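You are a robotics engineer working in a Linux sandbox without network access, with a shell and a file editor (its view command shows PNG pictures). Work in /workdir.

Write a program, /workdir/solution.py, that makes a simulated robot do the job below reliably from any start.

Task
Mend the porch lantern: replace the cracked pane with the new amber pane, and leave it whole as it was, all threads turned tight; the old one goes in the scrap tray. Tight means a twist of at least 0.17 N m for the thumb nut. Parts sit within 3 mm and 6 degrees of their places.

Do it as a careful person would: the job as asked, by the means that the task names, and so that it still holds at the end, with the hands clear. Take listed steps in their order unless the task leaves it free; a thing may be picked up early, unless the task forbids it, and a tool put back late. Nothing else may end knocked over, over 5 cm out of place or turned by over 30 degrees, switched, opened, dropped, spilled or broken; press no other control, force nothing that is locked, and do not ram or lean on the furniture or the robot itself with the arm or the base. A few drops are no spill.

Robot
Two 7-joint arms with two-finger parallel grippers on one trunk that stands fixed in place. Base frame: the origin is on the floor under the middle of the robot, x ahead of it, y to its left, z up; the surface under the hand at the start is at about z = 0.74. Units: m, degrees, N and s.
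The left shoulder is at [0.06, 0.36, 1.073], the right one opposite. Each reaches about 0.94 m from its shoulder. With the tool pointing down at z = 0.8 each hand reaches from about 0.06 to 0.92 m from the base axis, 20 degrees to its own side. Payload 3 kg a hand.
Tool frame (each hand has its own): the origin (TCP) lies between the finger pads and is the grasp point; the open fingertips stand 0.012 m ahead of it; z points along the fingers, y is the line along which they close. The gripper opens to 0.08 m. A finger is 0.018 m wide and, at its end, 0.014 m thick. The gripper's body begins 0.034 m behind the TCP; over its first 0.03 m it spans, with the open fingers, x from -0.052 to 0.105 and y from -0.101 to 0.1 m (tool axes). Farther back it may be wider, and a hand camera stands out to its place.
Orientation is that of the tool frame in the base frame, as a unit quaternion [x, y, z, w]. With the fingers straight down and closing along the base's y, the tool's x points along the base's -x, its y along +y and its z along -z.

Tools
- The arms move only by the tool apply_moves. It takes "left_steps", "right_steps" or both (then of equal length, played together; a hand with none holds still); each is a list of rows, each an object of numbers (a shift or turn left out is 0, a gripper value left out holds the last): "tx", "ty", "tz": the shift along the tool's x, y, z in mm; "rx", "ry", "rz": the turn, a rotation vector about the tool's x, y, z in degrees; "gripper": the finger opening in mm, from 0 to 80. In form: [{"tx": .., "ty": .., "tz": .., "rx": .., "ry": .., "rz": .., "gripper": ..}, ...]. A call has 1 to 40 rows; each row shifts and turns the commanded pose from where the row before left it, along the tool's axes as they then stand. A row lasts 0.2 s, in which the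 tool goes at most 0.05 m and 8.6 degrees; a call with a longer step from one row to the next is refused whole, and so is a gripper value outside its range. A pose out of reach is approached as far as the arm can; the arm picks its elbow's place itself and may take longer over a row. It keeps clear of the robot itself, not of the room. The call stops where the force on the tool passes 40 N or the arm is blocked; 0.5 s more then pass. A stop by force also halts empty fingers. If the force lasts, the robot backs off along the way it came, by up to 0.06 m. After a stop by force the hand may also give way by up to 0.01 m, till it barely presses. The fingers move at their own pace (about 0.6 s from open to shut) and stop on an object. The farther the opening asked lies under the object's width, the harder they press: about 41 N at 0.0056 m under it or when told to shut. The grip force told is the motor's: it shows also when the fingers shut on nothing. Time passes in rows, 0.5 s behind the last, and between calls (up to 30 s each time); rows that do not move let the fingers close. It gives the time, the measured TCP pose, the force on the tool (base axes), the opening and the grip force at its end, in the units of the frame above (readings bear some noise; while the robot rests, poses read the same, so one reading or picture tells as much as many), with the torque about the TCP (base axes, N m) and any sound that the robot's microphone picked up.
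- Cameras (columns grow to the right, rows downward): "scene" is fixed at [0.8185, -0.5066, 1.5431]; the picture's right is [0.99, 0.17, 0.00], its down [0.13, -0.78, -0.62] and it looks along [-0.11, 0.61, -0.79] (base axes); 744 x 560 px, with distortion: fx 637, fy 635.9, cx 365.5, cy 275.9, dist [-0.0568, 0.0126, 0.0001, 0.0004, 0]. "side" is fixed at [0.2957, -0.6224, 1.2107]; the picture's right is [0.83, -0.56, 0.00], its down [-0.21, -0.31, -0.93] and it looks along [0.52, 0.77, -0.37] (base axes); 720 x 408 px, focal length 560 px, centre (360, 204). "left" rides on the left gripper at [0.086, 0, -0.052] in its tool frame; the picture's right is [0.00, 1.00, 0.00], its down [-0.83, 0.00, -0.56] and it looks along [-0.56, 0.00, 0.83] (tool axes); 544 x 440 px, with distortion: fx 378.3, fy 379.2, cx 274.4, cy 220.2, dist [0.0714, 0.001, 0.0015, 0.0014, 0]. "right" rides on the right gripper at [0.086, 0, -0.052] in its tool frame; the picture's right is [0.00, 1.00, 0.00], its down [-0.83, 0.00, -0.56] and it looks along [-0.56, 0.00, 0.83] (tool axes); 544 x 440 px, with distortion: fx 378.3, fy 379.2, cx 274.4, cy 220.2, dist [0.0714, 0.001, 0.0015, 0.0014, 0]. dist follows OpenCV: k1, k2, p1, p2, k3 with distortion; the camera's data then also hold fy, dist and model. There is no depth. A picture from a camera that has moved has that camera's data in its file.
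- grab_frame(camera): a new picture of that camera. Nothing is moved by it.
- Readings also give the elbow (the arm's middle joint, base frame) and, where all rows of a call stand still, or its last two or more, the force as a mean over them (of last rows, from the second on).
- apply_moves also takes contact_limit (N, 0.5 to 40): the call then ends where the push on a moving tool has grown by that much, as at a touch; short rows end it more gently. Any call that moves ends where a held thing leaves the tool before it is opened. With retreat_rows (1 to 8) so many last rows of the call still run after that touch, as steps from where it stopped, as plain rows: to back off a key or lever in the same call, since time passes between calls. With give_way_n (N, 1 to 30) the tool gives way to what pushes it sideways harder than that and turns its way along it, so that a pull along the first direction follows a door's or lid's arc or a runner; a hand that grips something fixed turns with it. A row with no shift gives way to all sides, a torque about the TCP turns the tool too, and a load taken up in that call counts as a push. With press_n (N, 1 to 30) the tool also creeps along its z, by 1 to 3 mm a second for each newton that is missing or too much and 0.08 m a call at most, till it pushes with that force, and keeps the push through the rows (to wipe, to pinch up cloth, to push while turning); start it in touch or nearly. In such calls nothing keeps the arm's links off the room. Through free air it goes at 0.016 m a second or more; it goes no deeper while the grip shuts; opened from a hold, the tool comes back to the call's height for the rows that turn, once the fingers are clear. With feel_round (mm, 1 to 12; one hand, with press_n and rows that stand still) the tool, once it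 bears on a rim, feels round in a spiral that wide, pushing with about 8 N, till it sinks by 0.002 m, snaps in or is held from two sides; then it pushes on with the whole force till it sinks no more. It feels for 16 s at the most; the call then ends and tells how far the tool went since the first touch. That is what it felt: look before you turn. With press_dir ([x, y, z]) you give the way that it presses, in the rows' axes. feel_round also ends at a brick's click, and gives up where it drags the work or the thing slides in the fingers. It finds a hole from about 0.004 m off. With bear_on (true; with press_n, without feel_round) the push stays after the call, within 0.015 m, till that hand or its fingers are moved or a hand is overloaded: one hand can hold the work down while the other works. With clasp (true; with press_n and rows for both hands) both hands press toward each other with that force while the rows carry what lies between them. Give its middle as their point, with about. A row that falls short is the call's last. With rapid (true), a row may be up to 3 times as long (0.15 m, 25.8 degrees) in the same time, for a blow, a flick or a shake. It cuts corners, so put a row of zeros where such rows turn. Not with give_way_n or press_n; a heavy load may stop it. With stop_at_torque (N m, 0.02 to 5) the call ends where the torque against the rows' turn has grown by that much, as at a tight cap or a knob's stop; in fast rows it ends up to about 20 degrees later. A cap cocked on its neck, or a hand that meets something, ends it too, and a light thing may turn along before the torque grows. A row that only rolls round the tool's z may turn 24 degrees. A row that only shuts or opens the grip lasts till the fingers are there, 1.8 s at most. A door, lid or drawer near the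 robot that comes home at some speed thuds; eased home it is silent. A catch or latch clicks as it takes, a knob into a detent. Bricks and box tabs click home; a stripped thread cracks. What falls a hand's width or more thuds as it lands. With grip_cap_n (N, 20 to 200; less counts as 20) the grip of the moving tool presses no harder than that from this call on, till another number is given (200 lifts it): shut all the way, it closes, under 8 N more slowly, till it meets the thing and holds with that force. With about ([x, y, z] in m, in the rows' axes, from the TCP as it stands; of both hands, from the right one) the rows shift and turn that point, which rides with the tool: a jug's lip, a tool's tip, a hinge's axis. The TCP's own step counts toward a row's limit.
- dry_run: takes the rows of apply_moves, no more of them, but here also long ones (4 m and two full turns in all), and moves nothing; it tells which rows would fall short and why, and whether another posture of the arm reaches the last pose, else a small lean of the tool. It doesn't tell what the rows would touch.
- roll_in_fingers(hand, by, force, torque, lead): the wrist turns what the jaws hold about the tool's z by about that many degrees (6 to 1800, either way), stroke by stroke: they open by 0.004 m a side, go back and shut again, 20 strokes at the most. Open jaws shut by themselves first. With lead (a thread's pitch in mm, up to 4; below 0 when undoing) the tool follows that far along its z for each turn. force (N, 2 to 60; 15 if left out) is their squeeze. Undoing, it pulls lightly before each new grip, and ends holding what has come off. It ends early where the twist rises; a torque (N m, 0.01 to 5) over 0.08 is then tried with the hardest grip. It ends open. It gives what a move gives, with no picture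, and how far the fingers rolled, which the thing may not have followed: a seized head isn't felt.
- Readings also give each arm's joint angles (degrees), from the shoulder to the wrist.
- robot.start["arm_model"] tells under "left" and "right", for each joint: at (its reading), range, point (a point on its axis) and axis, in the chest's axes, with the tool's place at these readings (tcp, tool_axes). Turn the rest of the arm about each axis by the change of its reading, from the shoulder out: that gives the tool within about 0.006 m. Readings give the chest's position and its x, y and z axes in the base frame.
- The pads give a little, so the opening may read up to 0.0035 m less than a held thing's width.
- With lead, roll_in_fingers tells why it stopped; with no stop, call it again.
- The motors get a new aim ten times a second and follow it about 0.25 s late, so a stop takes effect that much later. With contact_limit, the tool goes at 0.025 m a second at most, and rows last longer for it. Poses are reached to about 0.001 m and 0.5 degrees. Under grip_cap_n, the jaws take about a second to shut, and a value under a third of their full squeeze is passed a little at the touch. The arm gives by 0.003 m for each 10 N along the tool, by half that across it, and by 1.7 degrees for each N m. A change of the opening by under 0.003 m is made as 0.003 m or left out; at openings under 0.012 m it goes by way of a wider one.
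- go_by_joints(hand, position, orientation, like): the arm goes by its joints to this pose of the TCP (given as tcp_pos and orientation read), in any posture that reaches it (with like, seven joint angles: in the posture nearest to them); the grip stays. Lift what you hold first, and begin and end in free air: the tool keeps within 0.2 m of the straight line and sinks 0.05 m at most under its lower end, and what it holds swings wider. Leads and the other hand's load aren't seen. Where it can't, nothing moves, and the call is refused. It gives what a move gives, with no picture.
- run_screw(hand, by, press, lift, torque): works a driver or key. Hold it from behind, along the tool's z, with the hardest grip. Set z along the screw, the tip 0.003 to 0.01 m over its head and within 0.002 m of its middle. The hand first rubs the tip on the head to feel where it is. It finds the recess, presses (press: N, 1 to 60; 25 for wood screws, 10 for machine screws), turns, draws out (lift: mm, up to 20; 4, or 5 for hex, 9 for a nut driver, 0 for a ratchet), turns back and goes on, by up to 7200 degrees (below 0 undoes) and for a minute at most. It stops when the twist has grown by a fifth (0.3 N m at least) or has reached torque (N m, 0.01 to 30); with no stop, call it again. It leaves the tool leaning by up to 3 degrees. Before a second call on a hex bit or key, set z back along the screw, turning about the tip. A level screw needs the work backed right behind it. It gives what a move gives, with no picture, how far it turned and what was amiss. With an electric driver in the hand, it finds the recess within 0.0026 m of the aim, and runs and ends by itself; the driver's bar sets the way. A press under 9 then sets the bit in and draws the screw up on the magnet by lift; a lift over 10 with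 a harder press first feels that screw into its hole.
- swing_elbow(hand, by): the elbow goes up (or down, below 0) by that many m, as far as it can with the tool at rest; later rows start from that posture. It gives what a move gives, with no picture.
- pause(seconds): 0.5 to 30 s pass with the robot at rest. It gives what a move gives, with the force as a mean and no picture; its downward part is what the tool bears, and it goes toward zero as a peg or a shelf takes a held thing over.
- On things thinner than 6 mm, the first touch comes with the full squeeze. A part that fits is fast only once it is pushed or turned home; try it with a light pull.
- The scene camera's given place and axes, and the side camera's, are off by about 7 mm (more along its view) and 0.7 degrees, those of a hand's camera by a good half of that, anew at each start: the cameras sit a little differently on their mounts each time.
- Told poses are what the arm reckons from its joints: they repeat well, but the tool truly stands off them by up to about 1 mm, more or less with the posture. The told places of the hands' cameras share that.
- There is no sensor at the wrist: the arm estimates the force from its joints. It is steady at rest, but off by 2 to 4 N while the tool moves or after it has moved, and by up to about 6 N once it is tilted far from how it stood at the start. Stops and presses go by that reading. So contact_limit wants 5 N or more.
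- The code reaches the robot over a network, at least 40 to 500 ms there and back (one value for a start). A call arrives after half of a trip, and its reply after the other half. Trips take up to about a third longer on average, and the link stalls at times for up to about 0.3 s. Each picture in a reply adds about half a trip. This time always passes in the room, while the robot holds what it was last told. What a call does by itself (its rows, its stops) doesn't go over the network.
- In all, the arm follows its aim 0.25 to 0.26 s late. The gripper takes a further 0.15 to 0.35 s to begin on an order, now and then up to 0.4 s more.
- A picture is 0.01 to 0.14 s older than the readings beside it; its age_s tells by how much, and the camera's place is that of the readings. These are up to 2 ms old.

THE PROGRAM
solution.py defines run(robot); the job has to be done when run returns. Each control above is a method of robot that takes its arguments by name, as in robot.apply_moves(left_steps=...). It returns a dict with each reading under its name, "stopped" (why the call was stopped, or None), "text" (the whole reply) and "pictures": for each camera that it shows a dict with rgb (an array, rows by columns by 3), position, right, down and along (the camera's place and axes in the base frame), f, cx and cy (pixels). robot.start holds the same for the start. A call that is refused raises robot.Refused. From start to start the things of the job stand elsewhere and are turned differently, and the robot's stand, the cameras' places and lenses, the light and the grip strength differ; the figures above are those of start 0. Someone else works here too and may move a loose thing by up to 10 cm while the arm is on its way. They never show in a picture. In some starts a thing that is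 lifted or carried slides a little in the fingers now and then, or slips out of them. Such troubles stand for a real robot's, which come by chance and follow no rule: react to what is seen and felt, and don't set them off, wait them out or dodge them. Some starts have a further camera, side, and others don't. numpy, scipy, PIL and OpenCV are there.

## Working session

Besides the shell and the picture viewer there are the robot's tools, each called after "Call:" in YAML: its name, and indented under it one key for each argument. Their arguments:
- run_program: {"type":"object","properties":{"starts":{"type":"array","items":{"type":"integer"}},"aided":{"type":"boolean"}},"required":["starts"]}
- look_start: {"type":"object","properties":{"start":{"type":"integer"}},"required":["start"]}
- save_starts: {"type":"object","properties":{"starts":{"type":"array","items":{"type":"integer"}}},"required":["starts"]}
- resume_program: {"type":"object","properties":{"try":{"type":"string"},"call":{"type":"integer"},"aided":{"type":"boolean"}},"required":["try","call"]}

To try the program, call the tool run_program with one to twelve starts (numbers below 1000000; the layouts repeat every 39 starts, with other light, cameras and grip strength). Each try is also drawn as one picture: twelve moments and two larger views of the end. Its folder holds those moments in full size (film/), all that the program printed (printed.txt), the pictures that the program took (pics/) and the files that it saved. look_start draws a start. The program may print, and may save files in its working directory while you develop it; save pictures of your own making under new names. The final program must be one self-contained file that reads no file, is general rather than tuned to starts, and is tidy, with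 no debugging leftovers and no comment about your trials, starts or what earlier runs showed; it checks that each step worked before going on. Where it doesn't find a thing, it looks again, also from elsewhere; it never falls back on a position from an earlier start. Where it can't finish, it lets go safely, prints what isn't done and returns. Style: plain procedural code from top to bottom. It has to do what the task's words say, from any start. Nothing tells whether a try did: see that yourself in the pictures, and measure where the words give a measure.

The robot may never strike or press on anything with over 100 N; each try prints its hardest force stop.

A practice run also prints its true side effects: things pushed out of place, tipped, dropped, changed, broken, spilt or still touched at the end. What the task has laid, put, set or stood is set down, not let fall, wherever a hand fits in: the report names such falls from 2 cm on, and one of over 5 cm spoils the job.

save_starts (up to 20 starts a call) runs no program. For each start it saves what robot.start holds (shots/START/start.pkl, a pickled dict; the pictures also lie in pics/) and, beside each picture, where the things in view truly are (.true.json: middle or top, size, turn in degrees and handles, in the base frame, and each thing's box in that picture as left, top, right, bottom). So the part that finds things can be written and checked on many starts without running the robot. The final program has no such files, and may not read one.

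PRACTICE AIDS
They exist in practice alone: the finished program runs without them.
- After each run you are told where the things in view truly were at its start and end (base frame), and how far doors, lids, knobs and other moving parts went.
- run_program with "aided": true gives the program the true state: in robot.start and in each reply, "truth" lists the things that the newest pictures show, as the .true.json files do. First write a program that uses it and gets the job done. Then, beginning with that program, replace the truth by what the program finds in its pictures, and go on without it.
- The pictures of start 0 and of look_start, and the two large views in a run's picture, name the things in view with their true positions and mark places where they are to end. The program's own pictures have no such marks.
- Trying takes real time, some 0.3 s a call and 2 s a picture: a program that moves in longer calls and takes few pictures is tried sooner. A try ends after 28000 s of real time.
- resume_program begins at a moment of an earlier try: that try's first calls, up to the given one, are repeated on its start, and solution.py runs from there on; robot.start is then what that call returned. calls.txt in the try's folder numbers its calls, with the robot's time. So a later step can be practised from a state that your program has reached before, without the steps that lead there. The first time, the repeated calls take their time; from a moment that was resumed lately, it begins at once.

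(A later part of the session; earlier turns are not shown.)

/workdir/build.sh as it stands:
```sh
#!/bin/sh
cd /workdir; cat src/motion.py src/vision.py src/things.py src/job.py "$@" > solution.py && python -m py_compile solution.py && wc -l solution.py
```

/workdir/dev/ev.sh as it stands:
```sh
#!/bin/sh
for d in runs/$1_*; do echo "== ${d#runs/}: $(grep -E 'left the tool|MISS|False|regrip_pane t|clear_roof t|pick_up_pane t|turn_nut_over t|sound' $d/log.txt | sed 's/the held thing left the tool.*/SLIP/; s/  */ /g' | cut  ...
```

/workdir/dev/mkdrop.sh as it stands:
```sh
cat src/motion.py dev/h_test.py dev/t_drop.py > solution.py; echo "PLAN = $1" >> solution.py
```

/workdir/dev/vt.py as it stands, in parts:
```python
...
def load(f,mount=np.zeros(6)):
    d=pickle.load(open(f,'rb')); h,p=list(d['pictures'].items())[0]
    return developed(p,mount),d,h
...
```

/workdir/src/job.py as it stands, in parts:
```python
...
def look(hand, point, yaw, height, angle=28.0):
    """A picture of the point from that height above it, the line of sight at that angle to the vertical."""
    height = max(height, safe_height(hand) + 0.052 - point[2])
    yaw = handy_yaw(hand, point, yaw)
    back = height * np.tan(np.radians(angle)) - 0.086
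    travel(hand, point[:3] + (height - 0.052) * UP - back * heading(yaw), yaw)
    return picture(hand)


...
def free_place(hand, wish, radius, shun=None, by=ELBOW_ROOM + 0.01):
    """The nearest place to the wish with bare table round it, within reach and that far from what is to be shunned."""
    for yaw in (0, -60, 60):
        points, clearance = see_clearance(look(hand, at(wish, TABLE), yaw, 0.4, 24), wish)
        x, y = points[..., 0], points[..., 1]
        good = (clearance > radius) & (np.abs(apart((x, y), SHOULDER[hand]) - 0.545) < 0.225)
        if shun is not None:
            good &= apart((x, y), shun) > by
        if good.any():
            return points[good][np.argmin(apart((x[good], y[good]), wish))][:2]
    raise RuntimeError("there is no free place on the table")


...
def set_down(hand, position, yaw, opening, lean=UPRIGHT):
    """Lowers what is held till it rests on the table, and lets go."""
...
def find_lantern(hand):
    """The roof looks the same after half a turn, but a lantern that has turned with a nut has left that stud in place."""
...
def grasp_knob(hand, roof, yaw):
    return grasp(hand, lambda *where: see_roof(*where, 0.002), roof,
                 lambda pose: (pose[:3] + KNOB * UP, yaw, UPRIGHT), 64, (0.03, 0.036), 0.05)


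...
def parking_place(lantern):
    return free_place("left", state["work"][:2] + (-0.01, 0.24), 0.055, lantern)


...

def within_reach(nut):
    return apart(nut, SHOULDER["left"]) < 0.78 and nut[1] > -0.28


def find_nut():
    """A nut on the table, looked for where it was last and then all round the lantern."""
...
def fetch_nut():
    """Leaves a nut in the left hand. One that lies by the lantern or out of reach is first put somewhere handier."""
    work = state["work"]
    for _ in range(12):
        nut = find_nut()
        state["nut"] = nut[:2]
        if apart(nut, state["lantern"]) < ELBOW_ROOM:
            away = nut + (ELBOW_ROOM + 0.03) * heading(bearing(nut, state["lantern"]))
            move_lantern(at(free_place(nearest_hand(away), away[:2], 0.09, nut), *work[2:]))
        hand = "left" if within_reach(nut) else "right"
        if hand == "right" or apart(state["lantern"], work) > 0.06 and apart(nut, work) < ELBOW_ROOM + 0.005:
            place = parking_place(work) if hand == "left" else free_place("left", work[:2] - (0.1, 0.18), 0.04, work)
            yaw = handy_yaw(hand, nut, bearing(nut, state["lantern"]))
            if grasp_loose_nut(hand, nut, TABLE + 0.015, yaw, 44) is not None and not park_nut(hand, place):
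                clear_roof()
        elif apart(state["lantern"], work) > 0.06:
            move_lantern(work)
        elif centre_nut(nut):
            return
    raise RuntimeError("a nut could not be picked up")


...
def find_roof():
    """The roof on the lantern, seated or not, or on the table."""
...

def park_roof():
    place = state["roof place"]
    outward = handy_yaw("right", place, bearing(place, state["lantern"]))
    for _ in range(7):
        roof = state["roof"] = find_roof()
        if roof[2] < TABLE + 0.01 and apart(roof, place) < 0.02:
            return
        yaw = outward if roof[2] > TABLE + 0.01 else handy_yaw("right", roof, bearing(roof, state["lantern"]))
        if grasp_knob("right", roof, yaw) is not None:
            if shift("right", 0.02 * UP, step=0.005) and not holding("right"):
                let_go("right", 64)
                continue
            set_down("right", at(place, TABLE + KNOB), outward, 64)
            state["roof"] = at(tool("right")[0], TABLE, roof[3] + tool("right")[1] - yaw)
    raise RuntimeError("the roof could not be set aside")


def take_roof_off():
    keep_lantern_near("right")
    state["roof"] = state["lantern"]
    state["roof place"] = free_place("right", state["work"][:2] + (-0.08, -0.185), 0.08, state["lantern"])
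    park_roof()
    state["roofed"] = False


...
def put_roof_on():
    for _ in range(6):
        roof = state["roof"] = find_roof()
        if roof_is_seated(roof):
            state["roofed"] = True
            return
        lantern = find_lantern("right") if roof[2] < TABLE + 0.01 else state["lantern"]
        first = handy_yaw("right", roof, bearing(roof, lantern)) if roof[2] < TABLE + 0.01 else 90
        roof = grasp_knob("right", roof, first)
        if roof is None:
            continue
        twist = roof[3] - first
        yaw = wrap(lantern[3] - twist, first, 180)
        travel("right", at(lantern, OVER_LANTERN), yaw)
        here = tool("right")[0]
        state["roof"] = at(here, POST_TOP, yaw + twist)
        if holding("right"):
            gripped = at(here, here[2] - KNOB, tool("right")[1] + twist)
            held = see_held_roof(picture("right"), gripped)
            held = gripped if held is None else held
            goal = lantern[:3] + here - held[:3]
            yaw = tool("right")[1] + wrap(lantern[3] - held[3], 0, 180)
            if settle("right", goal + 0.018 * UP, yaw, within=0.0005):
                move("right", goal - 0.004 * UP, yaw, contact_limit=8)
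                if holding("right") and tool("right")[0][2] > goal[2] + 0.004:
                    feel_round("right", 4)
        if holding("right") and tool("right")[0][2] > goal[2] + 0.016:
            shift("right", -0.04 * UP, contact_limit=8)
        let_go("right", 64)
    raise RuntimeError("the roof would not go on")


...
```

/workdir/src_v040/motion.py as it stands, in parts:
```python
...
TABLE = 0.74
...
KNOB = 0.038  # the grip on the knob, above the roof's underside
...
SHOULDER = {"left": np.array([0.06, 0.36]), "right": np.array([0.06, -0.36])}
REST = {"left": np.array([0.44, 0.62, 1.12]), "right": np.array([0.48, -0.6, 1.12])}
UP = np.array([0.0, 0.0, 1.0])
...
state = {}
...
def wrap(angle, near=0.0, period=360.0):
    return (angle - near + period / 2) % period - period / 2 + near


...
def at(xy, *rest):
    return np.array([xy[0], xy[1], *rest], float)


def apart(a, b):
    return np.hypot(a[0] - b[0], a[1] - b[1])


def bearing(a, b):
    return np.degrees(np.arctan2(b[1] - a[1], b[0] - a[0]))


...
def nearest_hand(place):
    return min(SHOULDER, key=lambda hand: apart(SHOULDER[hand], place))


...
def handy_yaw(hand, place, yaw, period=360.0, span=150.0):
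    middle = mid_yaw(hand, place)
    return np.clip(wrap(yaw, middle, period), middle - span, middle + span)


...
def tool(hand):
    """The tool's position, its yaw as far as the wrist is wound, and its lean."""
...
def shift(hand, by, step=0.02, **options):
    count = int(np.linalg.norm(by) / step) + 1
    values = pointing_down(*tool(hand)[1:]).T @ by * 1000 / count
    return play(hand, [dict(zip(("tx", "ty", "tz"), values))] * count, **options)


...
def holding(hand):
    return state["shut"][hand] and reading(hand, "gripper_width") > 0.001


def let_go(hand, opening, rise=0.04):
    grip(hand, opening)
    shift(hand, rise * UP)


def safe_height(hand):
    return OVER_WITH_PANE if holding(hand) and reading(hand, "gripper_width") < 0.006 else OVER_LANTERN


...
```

```bash
cd /workdir && dev/ev.sh 050
```

```text
== 050_start30: 
== 050_start31: 
== 050_start32:  grasp MISS t883 [0.3810 0.2885 0.8147] w0.0435; centre_nut #77 False; grasp MISS t909 [0.3168 0.2971 0.9649] w0.0435; centre_nut #79 False; grasp MISS t939 [0.3175 0.2971 0.9621] w0.0435; centre_nut #81 False; grasp MISS t969 [0.3177 0.2973 0.9630] w0.0435; centre_nut #83 False; grasp MISS t998 [0.3177 0.2964 0.9635] w0.0435; centre_nut #85 False; grasp MISS t1028 [0.3169 0.2969 0.9634] w0.0435; centre_nut #87 False; grasp MISS t1058 [0.3177 0.2968 0.9619] w0.0435; centre_nut #89 False; grasp MISS t1088 [0.3166 0.2966 0.9621] w0.0435; centre_nut #91 False; grasp MISS t1118 [0.3173 0.2968 0.9616] w0.0435; centre_nut #93 False; grasp MISS t1147 [0.3167 0.2964 0.9633] w0.0435; centre_nut #95 False; grasp MISS t1177 [0.3177 0.2966 0.9628] w0.0435; centre_nut #97 False; grasp MISS t1207 [0.3169 0.2971 0.9625] w0.0435; centre_nut #99 False;
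== 050_start33:  ! t971 l [0.3928 0.0569 0.9600] y35 w0.0 SLIP; start_nut #79 False; > clear_roof t971; ! t1441 l [0.4539 0.0480 0.9600] y8 w0.0 SLIP; start_nut #114 False; > clear_roof t1441;
== 050_start34: 
== 050_start35:  lower_into_slots #66 False; > regrip_pane t728 left 0.09526;
== 050_start36: 
== 050_start37:  ! t548 l [0.4875 0.2270 0.9594] y8 w0.0 SLIP; set_down #44 False; > clear_roof t551; ! t1058 l [0.5037 0.2817 0.8899] y-59 w0.0 SLIP; start_nut #93 False; > clear_roof t1058;
== 050_start38:  ! t742 r [0.4145 -0.2095 0.9608] y67 w0.0228 SLIP;
```

```bash
cd /workdir && sed -n '/> put_nuts_on/,$p' runs/050_start32/log.txt | cut -c1-170 | head -32; python - <<'E'
import pickle,glob
for n in (76,77,78,79):
    f=glob.glob('runs/050_start32/%03d_*.pkl'%n)[0]; d=pickle.load(open(f,'rb')); print(f[-26:],d['left_tcp_pos'],d['left_joint angles'],d['left_wrist_force'],(d['stopped'] or '')[:100])
E
python - <<'E'
import pickle,glob
d=pickle.load(open(glob.glob('/workdir/shots/*/start.pkl')[0],'rb')); print([j['range'] for j in d['arm_model']['left']['joints']] if 'joints' in d['arm_model']['left'] else d['arm_model']['left'].keys())
E
```

```text
> put_nuts_on t857
 straighten r 3.9s [ 30  26  31 104 -16  55 -22] [ 56  19   2 101   0  60 -32] [ 1.  0. 60.] 
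 see_roof #75 [0.4448 0.0978 0.8781 -178.0] q0.90 T:roof d[-0.2, -0.2] z0.905 y92 t0
 > start_nut t869 1
  > fetch_nut t869
   see_nuts_on #76 ([0.4328 0.3410 0.7490],[0.3814 0.2890 0.7490])
   > centre_nut t872 [0.3814 0.2890 0.7490]
    see_nuts_on #77 ([0.3169 0.2967 0.7490])
    grasp MISS t883 [0.3810 0.2885 0.8147] w0.0435
   centre_nut #77 False
   see_nuts_on #78 ([0.4823 0.0467 0.7490],[0.4327 0.3410 0.7490],[0.3172 0.2969 0.7490])
   > centre_nut t890 [0.3172 0.2969 0.7490]
    see_nuts_on #79 ([0.3177 0.2963 0.7490])
    grasp MISS t909 [0.3168 0.2971 0.9649] w0.0435
   centre_nut #79 False
   straighten l 3.7s [ 60 -68 -55 172 -53  73 -50] [ 15 -53  -1 170  -1  63 -88] [ 0. -0. 55.] 
   see_nuts_on #80 ([0.5235 0.0409 0.7490],[0.4329 0.3406 0.7490],[0.3175 0.2968 0.7490])
   > centre_nut t917 [0.3175 0.2968 0.7490]
    straighten l 3.3s [ -7 -67  22 170  20  77  -3] [ 14 -63   2 170   2  73  14] [0. 0. 0.] 
    see_nuts_on #81 ([0.3178 0.2961 0.7490])
    grasp MISS t939 [0.3175 0.2971 0.9621] w0.0435
   centre_nut #81 False
   straighten l 3.6s [ 60 -68 -55 172 -53  73 -49] [ 15 -53  -1 170  -1  63 -88] [-1. -0. 58.] 
   see_nuts_on #82 ([0.5221 0.0415 0.7490],[0.4327 0.3406 0.7490],[0.3173 0.2968 0.7490])
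   > centre_nut t946 [0.3173 0.2968 0.7490]
    straighten l 3.6s [ -8 -66  22 169  20  77  -3] [ 14 -63   2 170   1  73  15] [-0. -1.  0.] 
    see_nuts_on #83 ([0.3179 0.2961 0.7490])
    grasp MISS t969 [0.3177 0.2973 0.9630] w0.0435
   centre_nut #83 False
   straighten l 3.6s [ 60 -68 -56 172 -53  73 -50] [ 15 -53  -1 170  -1  63 -88] [-0. -1. 56.] 
   see_nuts_on #84 ([0.5232 0.0405 0.7490],[0.4329 0.3400 0.7490],[0.3176 0.2963 0.7490])
   > centre_nut t976 [0.3176 0.2963 0.7490]
0_start32/076_find_nut.pkl [0.3508, 0.2888, 1.0463] [2.3, -46.5, 10.9, 162.4, 9.4, 63.9, 5.5] [0.8, 0.5, -0.8] 
32/077_grasp_loose_nut.pkl [0.381, 0.2885, 0.8147] [30.9, 2.2, -17.2, 168.0, 4.0, 9.9, -106.8] [-0.6, 1.0, 0.8] 
0_start32/078_find_nut.pkl [0.3506, 0.2889, 1.0481] [3.6, -46.4, 9.8, 162.1, 8.0, 64.1, 7.4] [0.9, 0.4, 0.2] 
32/079_grasp_loose_nut.pkl [0.3176, 0.2972, 0.9245] [60.7, -63.0, -62.9, 173.6, -60.2, 66.0, -48.0] [1.1, 0.1, -0.2] 
dict_keys(['at', 'range', 'point', 'axis', 'slides', 'tcp', 'tool_axes'])
```

```bash
cd /workdir && python - <<'E'
p='src/motion.py'; s=open(p).read()
def rep(a,b):
    global s
    assert s.count(a)==1,(a,s.count(a)); s=s.replace(a,b)
rep('''REST = {''','''NEAR, FAR = 0.315, 0.78  # a hand's reach from its shoulder with the fingers down
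REST = {''')
rep('''    return min(SHOULDER, key=lambda hand: apart(SHOULDER[hand], place))
''','''    """The hand nearest to the place, unless its arm cannot fold that far."""
    return min(SHOULDER, key=lambda hand: (apart(SHOULDER[hand], place) < NEAR, apart(SHOULDER[hand], place)))


def reaches(hand, x, y):
    distance = apart(SHOULDER[hand], (x, y))
    return (distance > NEAR) & (distance < FAR)
''')
open(p,'w').write(s)
p='src/job.py'; s=open(p).read()
rep('''    height = max(height, safe_height(hand) + 0.052 - point[2])
''','''    if apart(SHOULDER[hand], point) < NEAR and not holding(hand):
        hand = nearest_hand(point)
    height = max(height, safe_height(hand) + 0.052 - point[2])
''')
rep('''(np.abs(apart((x, y), SHOULDER[hand]) - 0.545) < 0.225)''','''reaches(hand, x, y) & reaches(hand, x - 0.01, y)''')
rep('''def within_reach(nut):
    return apart(nut, SHOULDER["left"]) < 0.78 and nut[1] > -0.28


''','')
rep('''hand = "left" if within_reach(nut) else "right"''','''hand = "left" if reaches("left", *nut[:2]) and nut[1] > -0.28 else "right"''')
rep('''    return free_place("left", state["work"][:2] + (-0.01, 0.24), 0.055, lantern)''','''    x, y = state["work"][:2]
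    return free_place("left", (x - 0.01, min(y + 0.24, 0.31)), 0.055, lantern)''')
rep(s[s.index('def park_roof'):s.index('def take_roof_off')],'''def park_roof(place):
    for _ in range(7):
        roof = state["roof"] = find_roof()
        on_table = roof[2] < TABLE + 0.01
        if on_table and apart(roof, place) < 0.02:
            return
        hand = nearest_hand(roof) if on_table else "right"
        outward = handy_yaw(hand, place, bearing(place, state["lantern"]))
        yaw = handy_yaw(hand, roof, bearing(roof, state["lantern"])) if on_table else outward
        if grasp_knob(hand, roof, yaw) is not None:
            if shift(hand, 0.02 * UP, step=0.005) and not holding(hand):
                let_go(hand, 64)
                continue
            set_down(hand, at(place, TABLE + KNOB), outward, 64)
            state["roof"] = at(tool(hand)[0], TABLE, roof[3] + tool(hand)[1] - yaw)
    raise RuntimeError("the roof could not be set aside")


''')
rep('''    state["roof place"] = free_place("right", state["work"][:2] + (-0.08, -0.185), 0.08, state["lantern"])
    park_roof()
''','''    park_roof(free_place("right", state["work"][:2] + (-0.08, -0.185), 0.08, state["lantern"]))
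''')
old=s[s.index('        lantern = find_lantern("right") if roof[2] < TABLE + 0.01'):s.index('    raise RuntimeError("the roof would not go on")')]
new=old.replace('"right"','hand').replace('''        lantern = find_lantern(hand) if roof[2] < TABLE + 0.01 else state["lantern"]
        first = handy_yaw(hand, roof, bearing(roof, lantern)) if roof[2] < TABLE + 0.01 else 90
''','''        hand, lantern, first = "right", state["lantern"], 90
        if roof[2] < TABLE + 0.01:
            hand = nearest_hand(roof)
            lantern = find_lantern(hand)
            first = handy_yaw(hand, roof, bearing(roof, lantern))
''').replace('yaw = wrap(lantern[3] - twist, first, 180)','yaw = handy_yaw(hand, lantern, lantern[3] - twist, 180)')
rep(old,new)
open(p,'w').write(s); print(new)
E
sed -n '/t742/,/> scrap/p' runs/050_start38/log.txt | cut -c1-140 | head -20; grep -A9 '> lower_into_slots' runs/050_start35/log.txt | head -10 | cut -c1-140
python dev/res.py 050_start32 78 "fetch_nut()"
```

```text
        hand, lantern, first = "right", state["lantern"], 90
        if roof[2] < TABLE + 0.01:
            hand = nearest_hand(roof)
            lantern = find_lantern(hand)
            first = handy_yaw(hand, roof, bearing(roof, lantern))
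        roof = grasp_knob(hand, roof, first)
        if roof is None:
            continue
        twist = roof[3] - first
        yaw = handy_yaw(hand, lantern, lantern[3] - twist, 180)
        travel(hand, at(lantern, OVER_LANTERN), yaw)
        here = tool(hand)[0]
        state["roof"] = at(here, POST_TOP, yaw + twist)
        if holding(hand):
            gripped = at(here, here[2] - KNOB, tool(hand)[1] + twist)
            held = see_held_roof(picture(hand), gripped)
            held = gripped if held is None else held
            goal = lantern[:3] + here - held[:3]
            yaw = tool(hand)[1] + wrap(lantern[3] - held[3], 0, 180)
            if settle(hand, goal + 0.018 * UP, yaw, within=0.0005):
                move(hand, goal - 0.004 * UP, yaw, contact_limit=8)
                if holding(hand) and tool(hand)[0][2] > goal[2] + 0.004:
                    feel_round(hand, 4)
        if holding(hand) and tool(hand)[0][2] > goal[2] + 0.016:
            shift(hand, -0.04 * UP, contact_limit=8)
        let_go(hand, 64)

 ! t742 r [0.4145 -0.2095 0.9608] y67 w0.0228 the held thing left the tool; the commanded pose is 
 see_held_roof #73 None
 see_roof #74 [0.4199 -0.2167 0.7400 182.2] q0.79 T:roof d[-0.1, -0.7] z0.767 y92 t0
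 see_frame #75 [0.4949 -0.0261 0.8780 183.0] q0.84 T:frame d[-0.1, -0.1] z0.815 y93 t0
 see_roof #76 [0.4202 -0.2165 0.7407 182.1] q0.90 T:roof d[0.2, -0.5] z0.767 y92 t0
 grasp ok t772 [0.4199 -0.2161 0.7790] w0.033
 see_held_roof #77 [0.4962 -0.0251 0.9226 183.8] T:roof d[1.2, -0.1] z0.950 y94 t1
 ! t783 r [0.4940 -0.0258 0.9167] y69 w0.033 the force on the tool changed by as much as was aske
 see_roof #78 [0.4943 -0.0262 0.8777 183.0] q0.92 T:roof d[0.3, -0.2] z0.905 y93 t0
 see_stud #79 [0.5435 -0.0704 0.8910]
 see_stud #80 [0.4467 0.0162 0.8910]
> put_nuts_on t797
 see_roof #81 [0.4945 -0.0255 0.8780 182.7] q0.93 T:roof d[0.5, 0.5] z0.905 y93 t0
 > start_nut t806 1
  > fetch_nut t806
   see_nuts_on #82 ([0.5317 -0.0795 0.7490],[0.4839 0.2161 0.7490],[0.4230 0.1759 0.7490])
   > centre_nut t809 [0.4230 0.1759 0.7490]
    see_nuts_on #83 ([0.4224 0.1743 0.7490],[0.4848 0.2144 0.7490])
    grasp ok t826 [0.4217 0.1745 0.7551] w0.0216
    see_nut #84 [0.4222 0.1752 0.7540 3.1] q0.38 T:nut d[0.2, 0.2] z0.747 y179 t0
 > lower_into_slots t689 left [-0.0025 -0.0000 0.0953]
  see_frame #65 [0.4423 0.0240 0.8778 -179.7] q0.70 T:frame d[0.3, -0.0] z0.815 y91 t0
  see_frame #66 [0.4422 0.0235 0.8778 -179.7] q0.74 T:frame d[0.2, -0.5] z0.815 y91 t0
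  ! t723 l [0.4881 0.0255 0.9731] y-90 w0.0025 the force on the tool changed by as much as was aske
 lower_into_slots #66 False
 see_frame #67 [0.4421 0.0234 0.8778 -179.8] q0.80 T:frame d[0.1, -0.6] z0.815 y91 t0
 > regrip_pane t728 left 0.09526
  ! t742 l [0.6634 0.0247 0.8354] y-90 w0.0025 the force on the tool changed by as much as was aske
 regrip_pane #67 [nan 0.0000 0.0945]
 held_pane #68 [-0.0001 0.0000 0.0945]
1598 solution.py
call ['404', '890.1'] clock 889.8
```

```bash
cd /workdir && ls && wc -l src/*.py && cat src/motion.py
```

```text
__pycache__
build.sh
dev
mont.py
pics
runs
shots
solution.py
src
src_v019
src_v029
src_v040
start0
summ.py
v
  912 src/job.py
  209 src/motion.py
  216 src/things.py
  183 src/vision.py
 1520 total
"""Mends the porch lantern: thumb nuts and roof off, cracked pane into the tray, new pane in, roof and nuts on.

Lengths are in m, angles in degrees and finger openings in mm. A pose is (x, y, z, yaw) in the base frame.
"""
import cv2
import numpy as np
from scipy.ndimage import map_coordinates
from scipy.optimize import least_squares
from scipy.spatial.transform import Rotation

TABLE = 0.74
SEAT, POST_TOP, ROOF_TOP, STUD_TOP, NUT_TOP = TABLE + np.array([0.018, 0.138, 0.142, 0.151, 0.156])
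PANE_W, PANE_H, PANE_T = 0.083, 0.119, 0.003
SIDE = 0.046  # from the lantern's middle to its panes and studs
KNOB = 0.038  # the grip on the knob, above the roof's underside
NUT_GRIP = TABLE + 0.1615  # the lowest grip on a nut at which the gripper's body clears the knob
THREAD = 2190  # a nut's turn from tight to free
STROKE = 288
OVER_LANTERN, OVER_WITH_PANE, LOW_WITH_PANE = TABLE + np.array([0.22, 0.28, 0.15])
ELBOW_ROOM = 0.19  # from the lantern's middle to where a hand can work on the table
SHOULDER = {"left": np.array([0.06, 0.36]), "right": np.array([0.06, -0.36])}
NEAR, FAR = 0.315, 0.78  # a hand's reach from its shoulder with the fingers down
REST = {"left": np.array([0.44, 0.62, 1.12]), "right": np.array([0.48, -0.6, 1.12])}
UP = np.array([0.0, 0.0, 1.0])
UPRIGHT = np.zeros(3)

state = {}


# Geometry

def wrap(angle, near=0.0, period=360.0):
    return (angle - near + period / 2) % period - period / 2 + near


def heading(yaw):
    return np.array([np.cos(np.radians(yaw)), np.sin(np.radians(yaw)), 0.0])


def turn(yaw):
    return np.column_stack([heading(yaw), heading(yaw + 90), UP])


def rotation(vector):
    return Rotation.from_rotvec(vector, degrees=True).as_matrix()


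def at(xy, *rest):
    return np.array([xy[0], xy[1], *rest], float)


def apart(a, b):
    return np.hypot(a[0] - b[0], a[1] - b[1])


def bearing(a, b):
    return np.degrees(np.arctan2(b[1] - a[1], b[0] - a[0]))


def pointing_down(yaw, lean=UPRIGHT):
    """The tool's axes with the fingers down and the camera looking towards the yaw."""
    return turn(yaw) @ np.diag([-1.0, 1.0, -1.0]) @ rotation(lean)


def nearest_hand(place):
    """The hand nearest to the place, unless its arm cannot fold that far."""
    return min(SHOULDER, key=lambda hand: (apart(SHOULDER[hand], place) < NEAR, apart(SHOULDER[hand], place)))


def reaches(hand, x, y):
    distance = apart(SHOULDER[hand], (x, y))
    return (distance > NEAR) & (distance < FAR)


def mid_yaw(hand, place):
    """The middle of the wrist's range at that place."""
    return bearing(SHOULDER[hand], place) + (-45 if hand == "left" else 45)


def handy_yaw(hand, place, yaw, period=360.0, span=150.0):
    middle = mid_yaw(hand, place)
    return np.clip(wrap(yaw, middle, period), middle - span, middle + span)


# Moving the hands. The moves return True if they were stopped.

def reading(hand, name):
    return state["now"][hand + "_" + name]


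def tool(hand):
    """The tool's position, its yaw as far as the wrist is wound, and its lean."""
    position = np.array(reading(hand, "tcp_pos"), float)
    axes = Rotation.from_quat(reading(hand, "orientation")).as_matrix()
    wrist = reading(hand, "joint angles")[6] * (1 if hand == "left" else -1)
    yaw = np.degrees(np.arctan2(-axes[0, 1] - axes[1, 0], axes[1, 1] - axes[0, 0]))
    yaw = wrap(yaw, wrist + bearing(SHOULDER[hand], position))
    return position, yaw, Rotation.from_matrix(pointing_down(yaw).T @ axes).as_rotvec(degrees=True)


def play(hand, rows, **options):
    rows = [{key: float(value) for key, value in row.items()} for row in rows]
    for first in range(0, len(rows), 40):
        state["now"] = state["robot"].apply_moves(**{hand + "_steps": rows[first:first + 40]}, **options)
        if state["now"]["stopped"]:
            return True
    return False


def move(hand, position, yaw=None, lean=UPRIGHT, step=0.04, opening=None, **options):
    start, first_yaw, first_lean = tool(hand)
    way, swing, tip = position - start, 0.0 if yaw is None else yaw - first_yaw, lean - first_lean
    count = int(max(np.linalg.norm(way) / step, np.hypot(swing, np.linalg.norm(tip)) / 7.5)) + 1
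    rows, axes = [], pointing_down(first_yaw, first_lean)
    for part in np.arange(1, count + 1) / count:
        goal = pointing_down(first_yaw + part * swing, first_lean + part * tip)
        values = [*axes.T @ way * 1000 / count, *Rotation.from_matrix(axes.T @ goal).as_rotvec(degrees=True)]
        rows.append(dict(zip(("tx", "ty", "tz", "rx", "ry", "rz"), values)))
        axes = goal
    if opening is not None:
        rows[0]["gripper"] = opening
    return play(hand, rows, **options)


def settle(hand, position, yaw, lean=UPRIGHT, within=0.0007, **options):
    """Goes to the pose and corrects what is left. True if the tool is there."""
    if move(hand, position, yaw, lean, **options):
        return False
    for _ in range(8):
        here, yaw_now, lean_now = tool(hand)
        if np.linalg.norm(here - position) < within and np.linalg.norm([yaw_now - yaw, *lean_now - lean]) < 0.45:
            return True
        if move(hand, here + 0.6 * (position - here), yaw_now + 0.6 * (yaw - yaw_now), lean_now + 0.6 * (lean - lean_now)):
            return False
    return np.linalg.norm(tool(hand)[0] - position) < 0.003


def shift(hand, by, step=0.02, **options):
    count = int(np.linalg.norm(by) / step) + 1
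    values = pointing_down(*tool(hand)[1:]).T @ by * 1000 / count
    return play(hand, [dict(zip(("tx", "ty", "tz"), values))] * count, **options)


def spin(hand, degrees, rate=24.0, **options):
    """Rolls the tool about its own axis, anticlockwise from above."""
    count = int(abs(degrees) / rate - 1e-6) + 1
    return play(hand, [{"rz": -degrees / count}] * count, **options)


def feel_round(hand, width):
    play(hand, [{}] * 3, press_n=8, feel_round=width)


def grip(hand, opening):
    play(hand, [{"gripper": opening}])
    state["shut"][hand] = opening == 0
    return reading(hand, "gripper_width")


def holding(hand):
    return state["shut"][hand] and reading(hand, "gripper_width") > 0.001


def let_go(hand, opening, rise=0.04):
    grip(hand, opening)
    shift(hand, rise * UP)


def safe_height(hand):
    return OVER_WITH_PANE if holding(hand) and reading(hand, "gripper_width") < 0.006 else OVER_LANTERN


def straighten(hand):
    """Brings the elbow back over the arm once it has wandered, so that the wrist has its full range."""
    joints = reading(hand, "joint angles")
    if abs(joints[2]) < 40 and abs(joints[1] * np.sin(np.radians(joints[2]))) < 12:
        return
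    here, yaw, _ = tool(hand)
    move(hand, at(here, max(here[2], OVER_WITH_PANE)), yaw)
    sense, ahead = 1 if hand == "left" else -1, bearing(SHOULDER[hand], here)
    like = [-sense * ahead, joints[1] * np.cos(np.radians(joints[2])), 0, joints[3], 0, joints[5], sense * (yaw - ahead)]
    try:
        state["now"] = state["robot"].go_by_joints(hand=hand, position=reading(hand, "tcp_pos"),
                                                   orientation=reading(hand, "orientation"), like=[float(a) for a in like])
    except state["robot"].Refused:
        state["now"] = state["robot"].swing_elbow(hand=hand, by=0.1)


def travel(hand, position, yaw, opening=None):
    """Up, across and down, once the other hand is out of the way."""
    if state["working"] not in (None, hand):
        rest(state["working"])
    state["working"] = hand
    if opening is not None:
        state["shut"][hand] = False
    if not holding(hand):
        straighten(hand)
    here, yaw_now, _ = tool(hand)
    safe, step = safe_height(hand), 0.03 if holding(hand) else 0.045
    if here[2] < safe - 0.005 and move(hand, at(here, safe), yaw_now, step=step):
        return True
    if move(hand, at(position, max(position[2], safe)), yaw, step=step, opening=opening):
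        return True
    return position[2] < safe - 0.005 and move(hand, position, yaw, contact_limit=12)


def rest(hand):
    travel(hand, REST[hand], 0.0)
    state["working"] = None
```

Call:
resume_program:
  try: "050_start32"
  call: 404
  aided: true

```text
start 32: the program ran to its end; ended at 986 s after 41 calls; force stops 0; side effects: lantern frame was pushed out of place; lantern nut1 is still touched; picture: runs/051_start32/film.png
truly, at the start (base frame, m): amber pane middle [0.699, 0.286, 0.807], turned -31.0 degrees; amber pane middle [0.678, 0.099, 0.817], turned 0.0 degrees; amber pane middle [0.678, 0.191, 0.817], turned -180.0 degrees; lantern roof middle [0.678, 0.145, 0.905], turned -90.0 degrees; thumb nut middle [0.632, 0.191, 0.889], turned -90.0 degrees; thumb nut middle [0.724, 0.099, 0.889], turned -90.0 degrees; cracked pane middle [0.632, 0.145, 0.817], turned -90.0 degrees; scrap tray top [0.708, -0.09, 0.744], turned -90.0 degrees; scrap tray middle [0.708, -0.09, 0.752], turned -90.0 degrees; lantern frame middle [0.678, 0.145, 0.815], turned -90.0 degrees; pane stand middle [0.701, 0.288, 0.755], turned -31.0 degrees; lantern leaflet middle [0.933, 0.001, 0.873], turned -87.0 degrees
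truly, at the end (base frame, m): amber pane middle [0.492, 0.1, 0.817], turned -88.0 degrees; amber pane middle [0.444, 0.144, 0.817], turned -178.0 degrees; lantern roof middle [0.445, 0.098, 0.905], turned 92.0 degrees; thumb nut middle [0.433, 0.341, 0.747], turned 172.0 degrees; thumb nut middle [0.342, -0.08, 0.747], turned -155.0 degrees; cracked pane middle [0.725, -0.091, 0.745], turned 90.0 degrees; scrap tray top [0.708, -0.09, 0.744], turned -90.0 degrees; lantern frame middle [0.446, 0.098, 0.815], turned 92.0 degrees; bit organizer leaflet middle [0.447, 0.035, 0.533], turned -90.0 degrees; scrap tray middle [0.708, -0.09, 0.752], turned -90.0 degrees
ok
clock 986.0 pics 6 cpu 1
```

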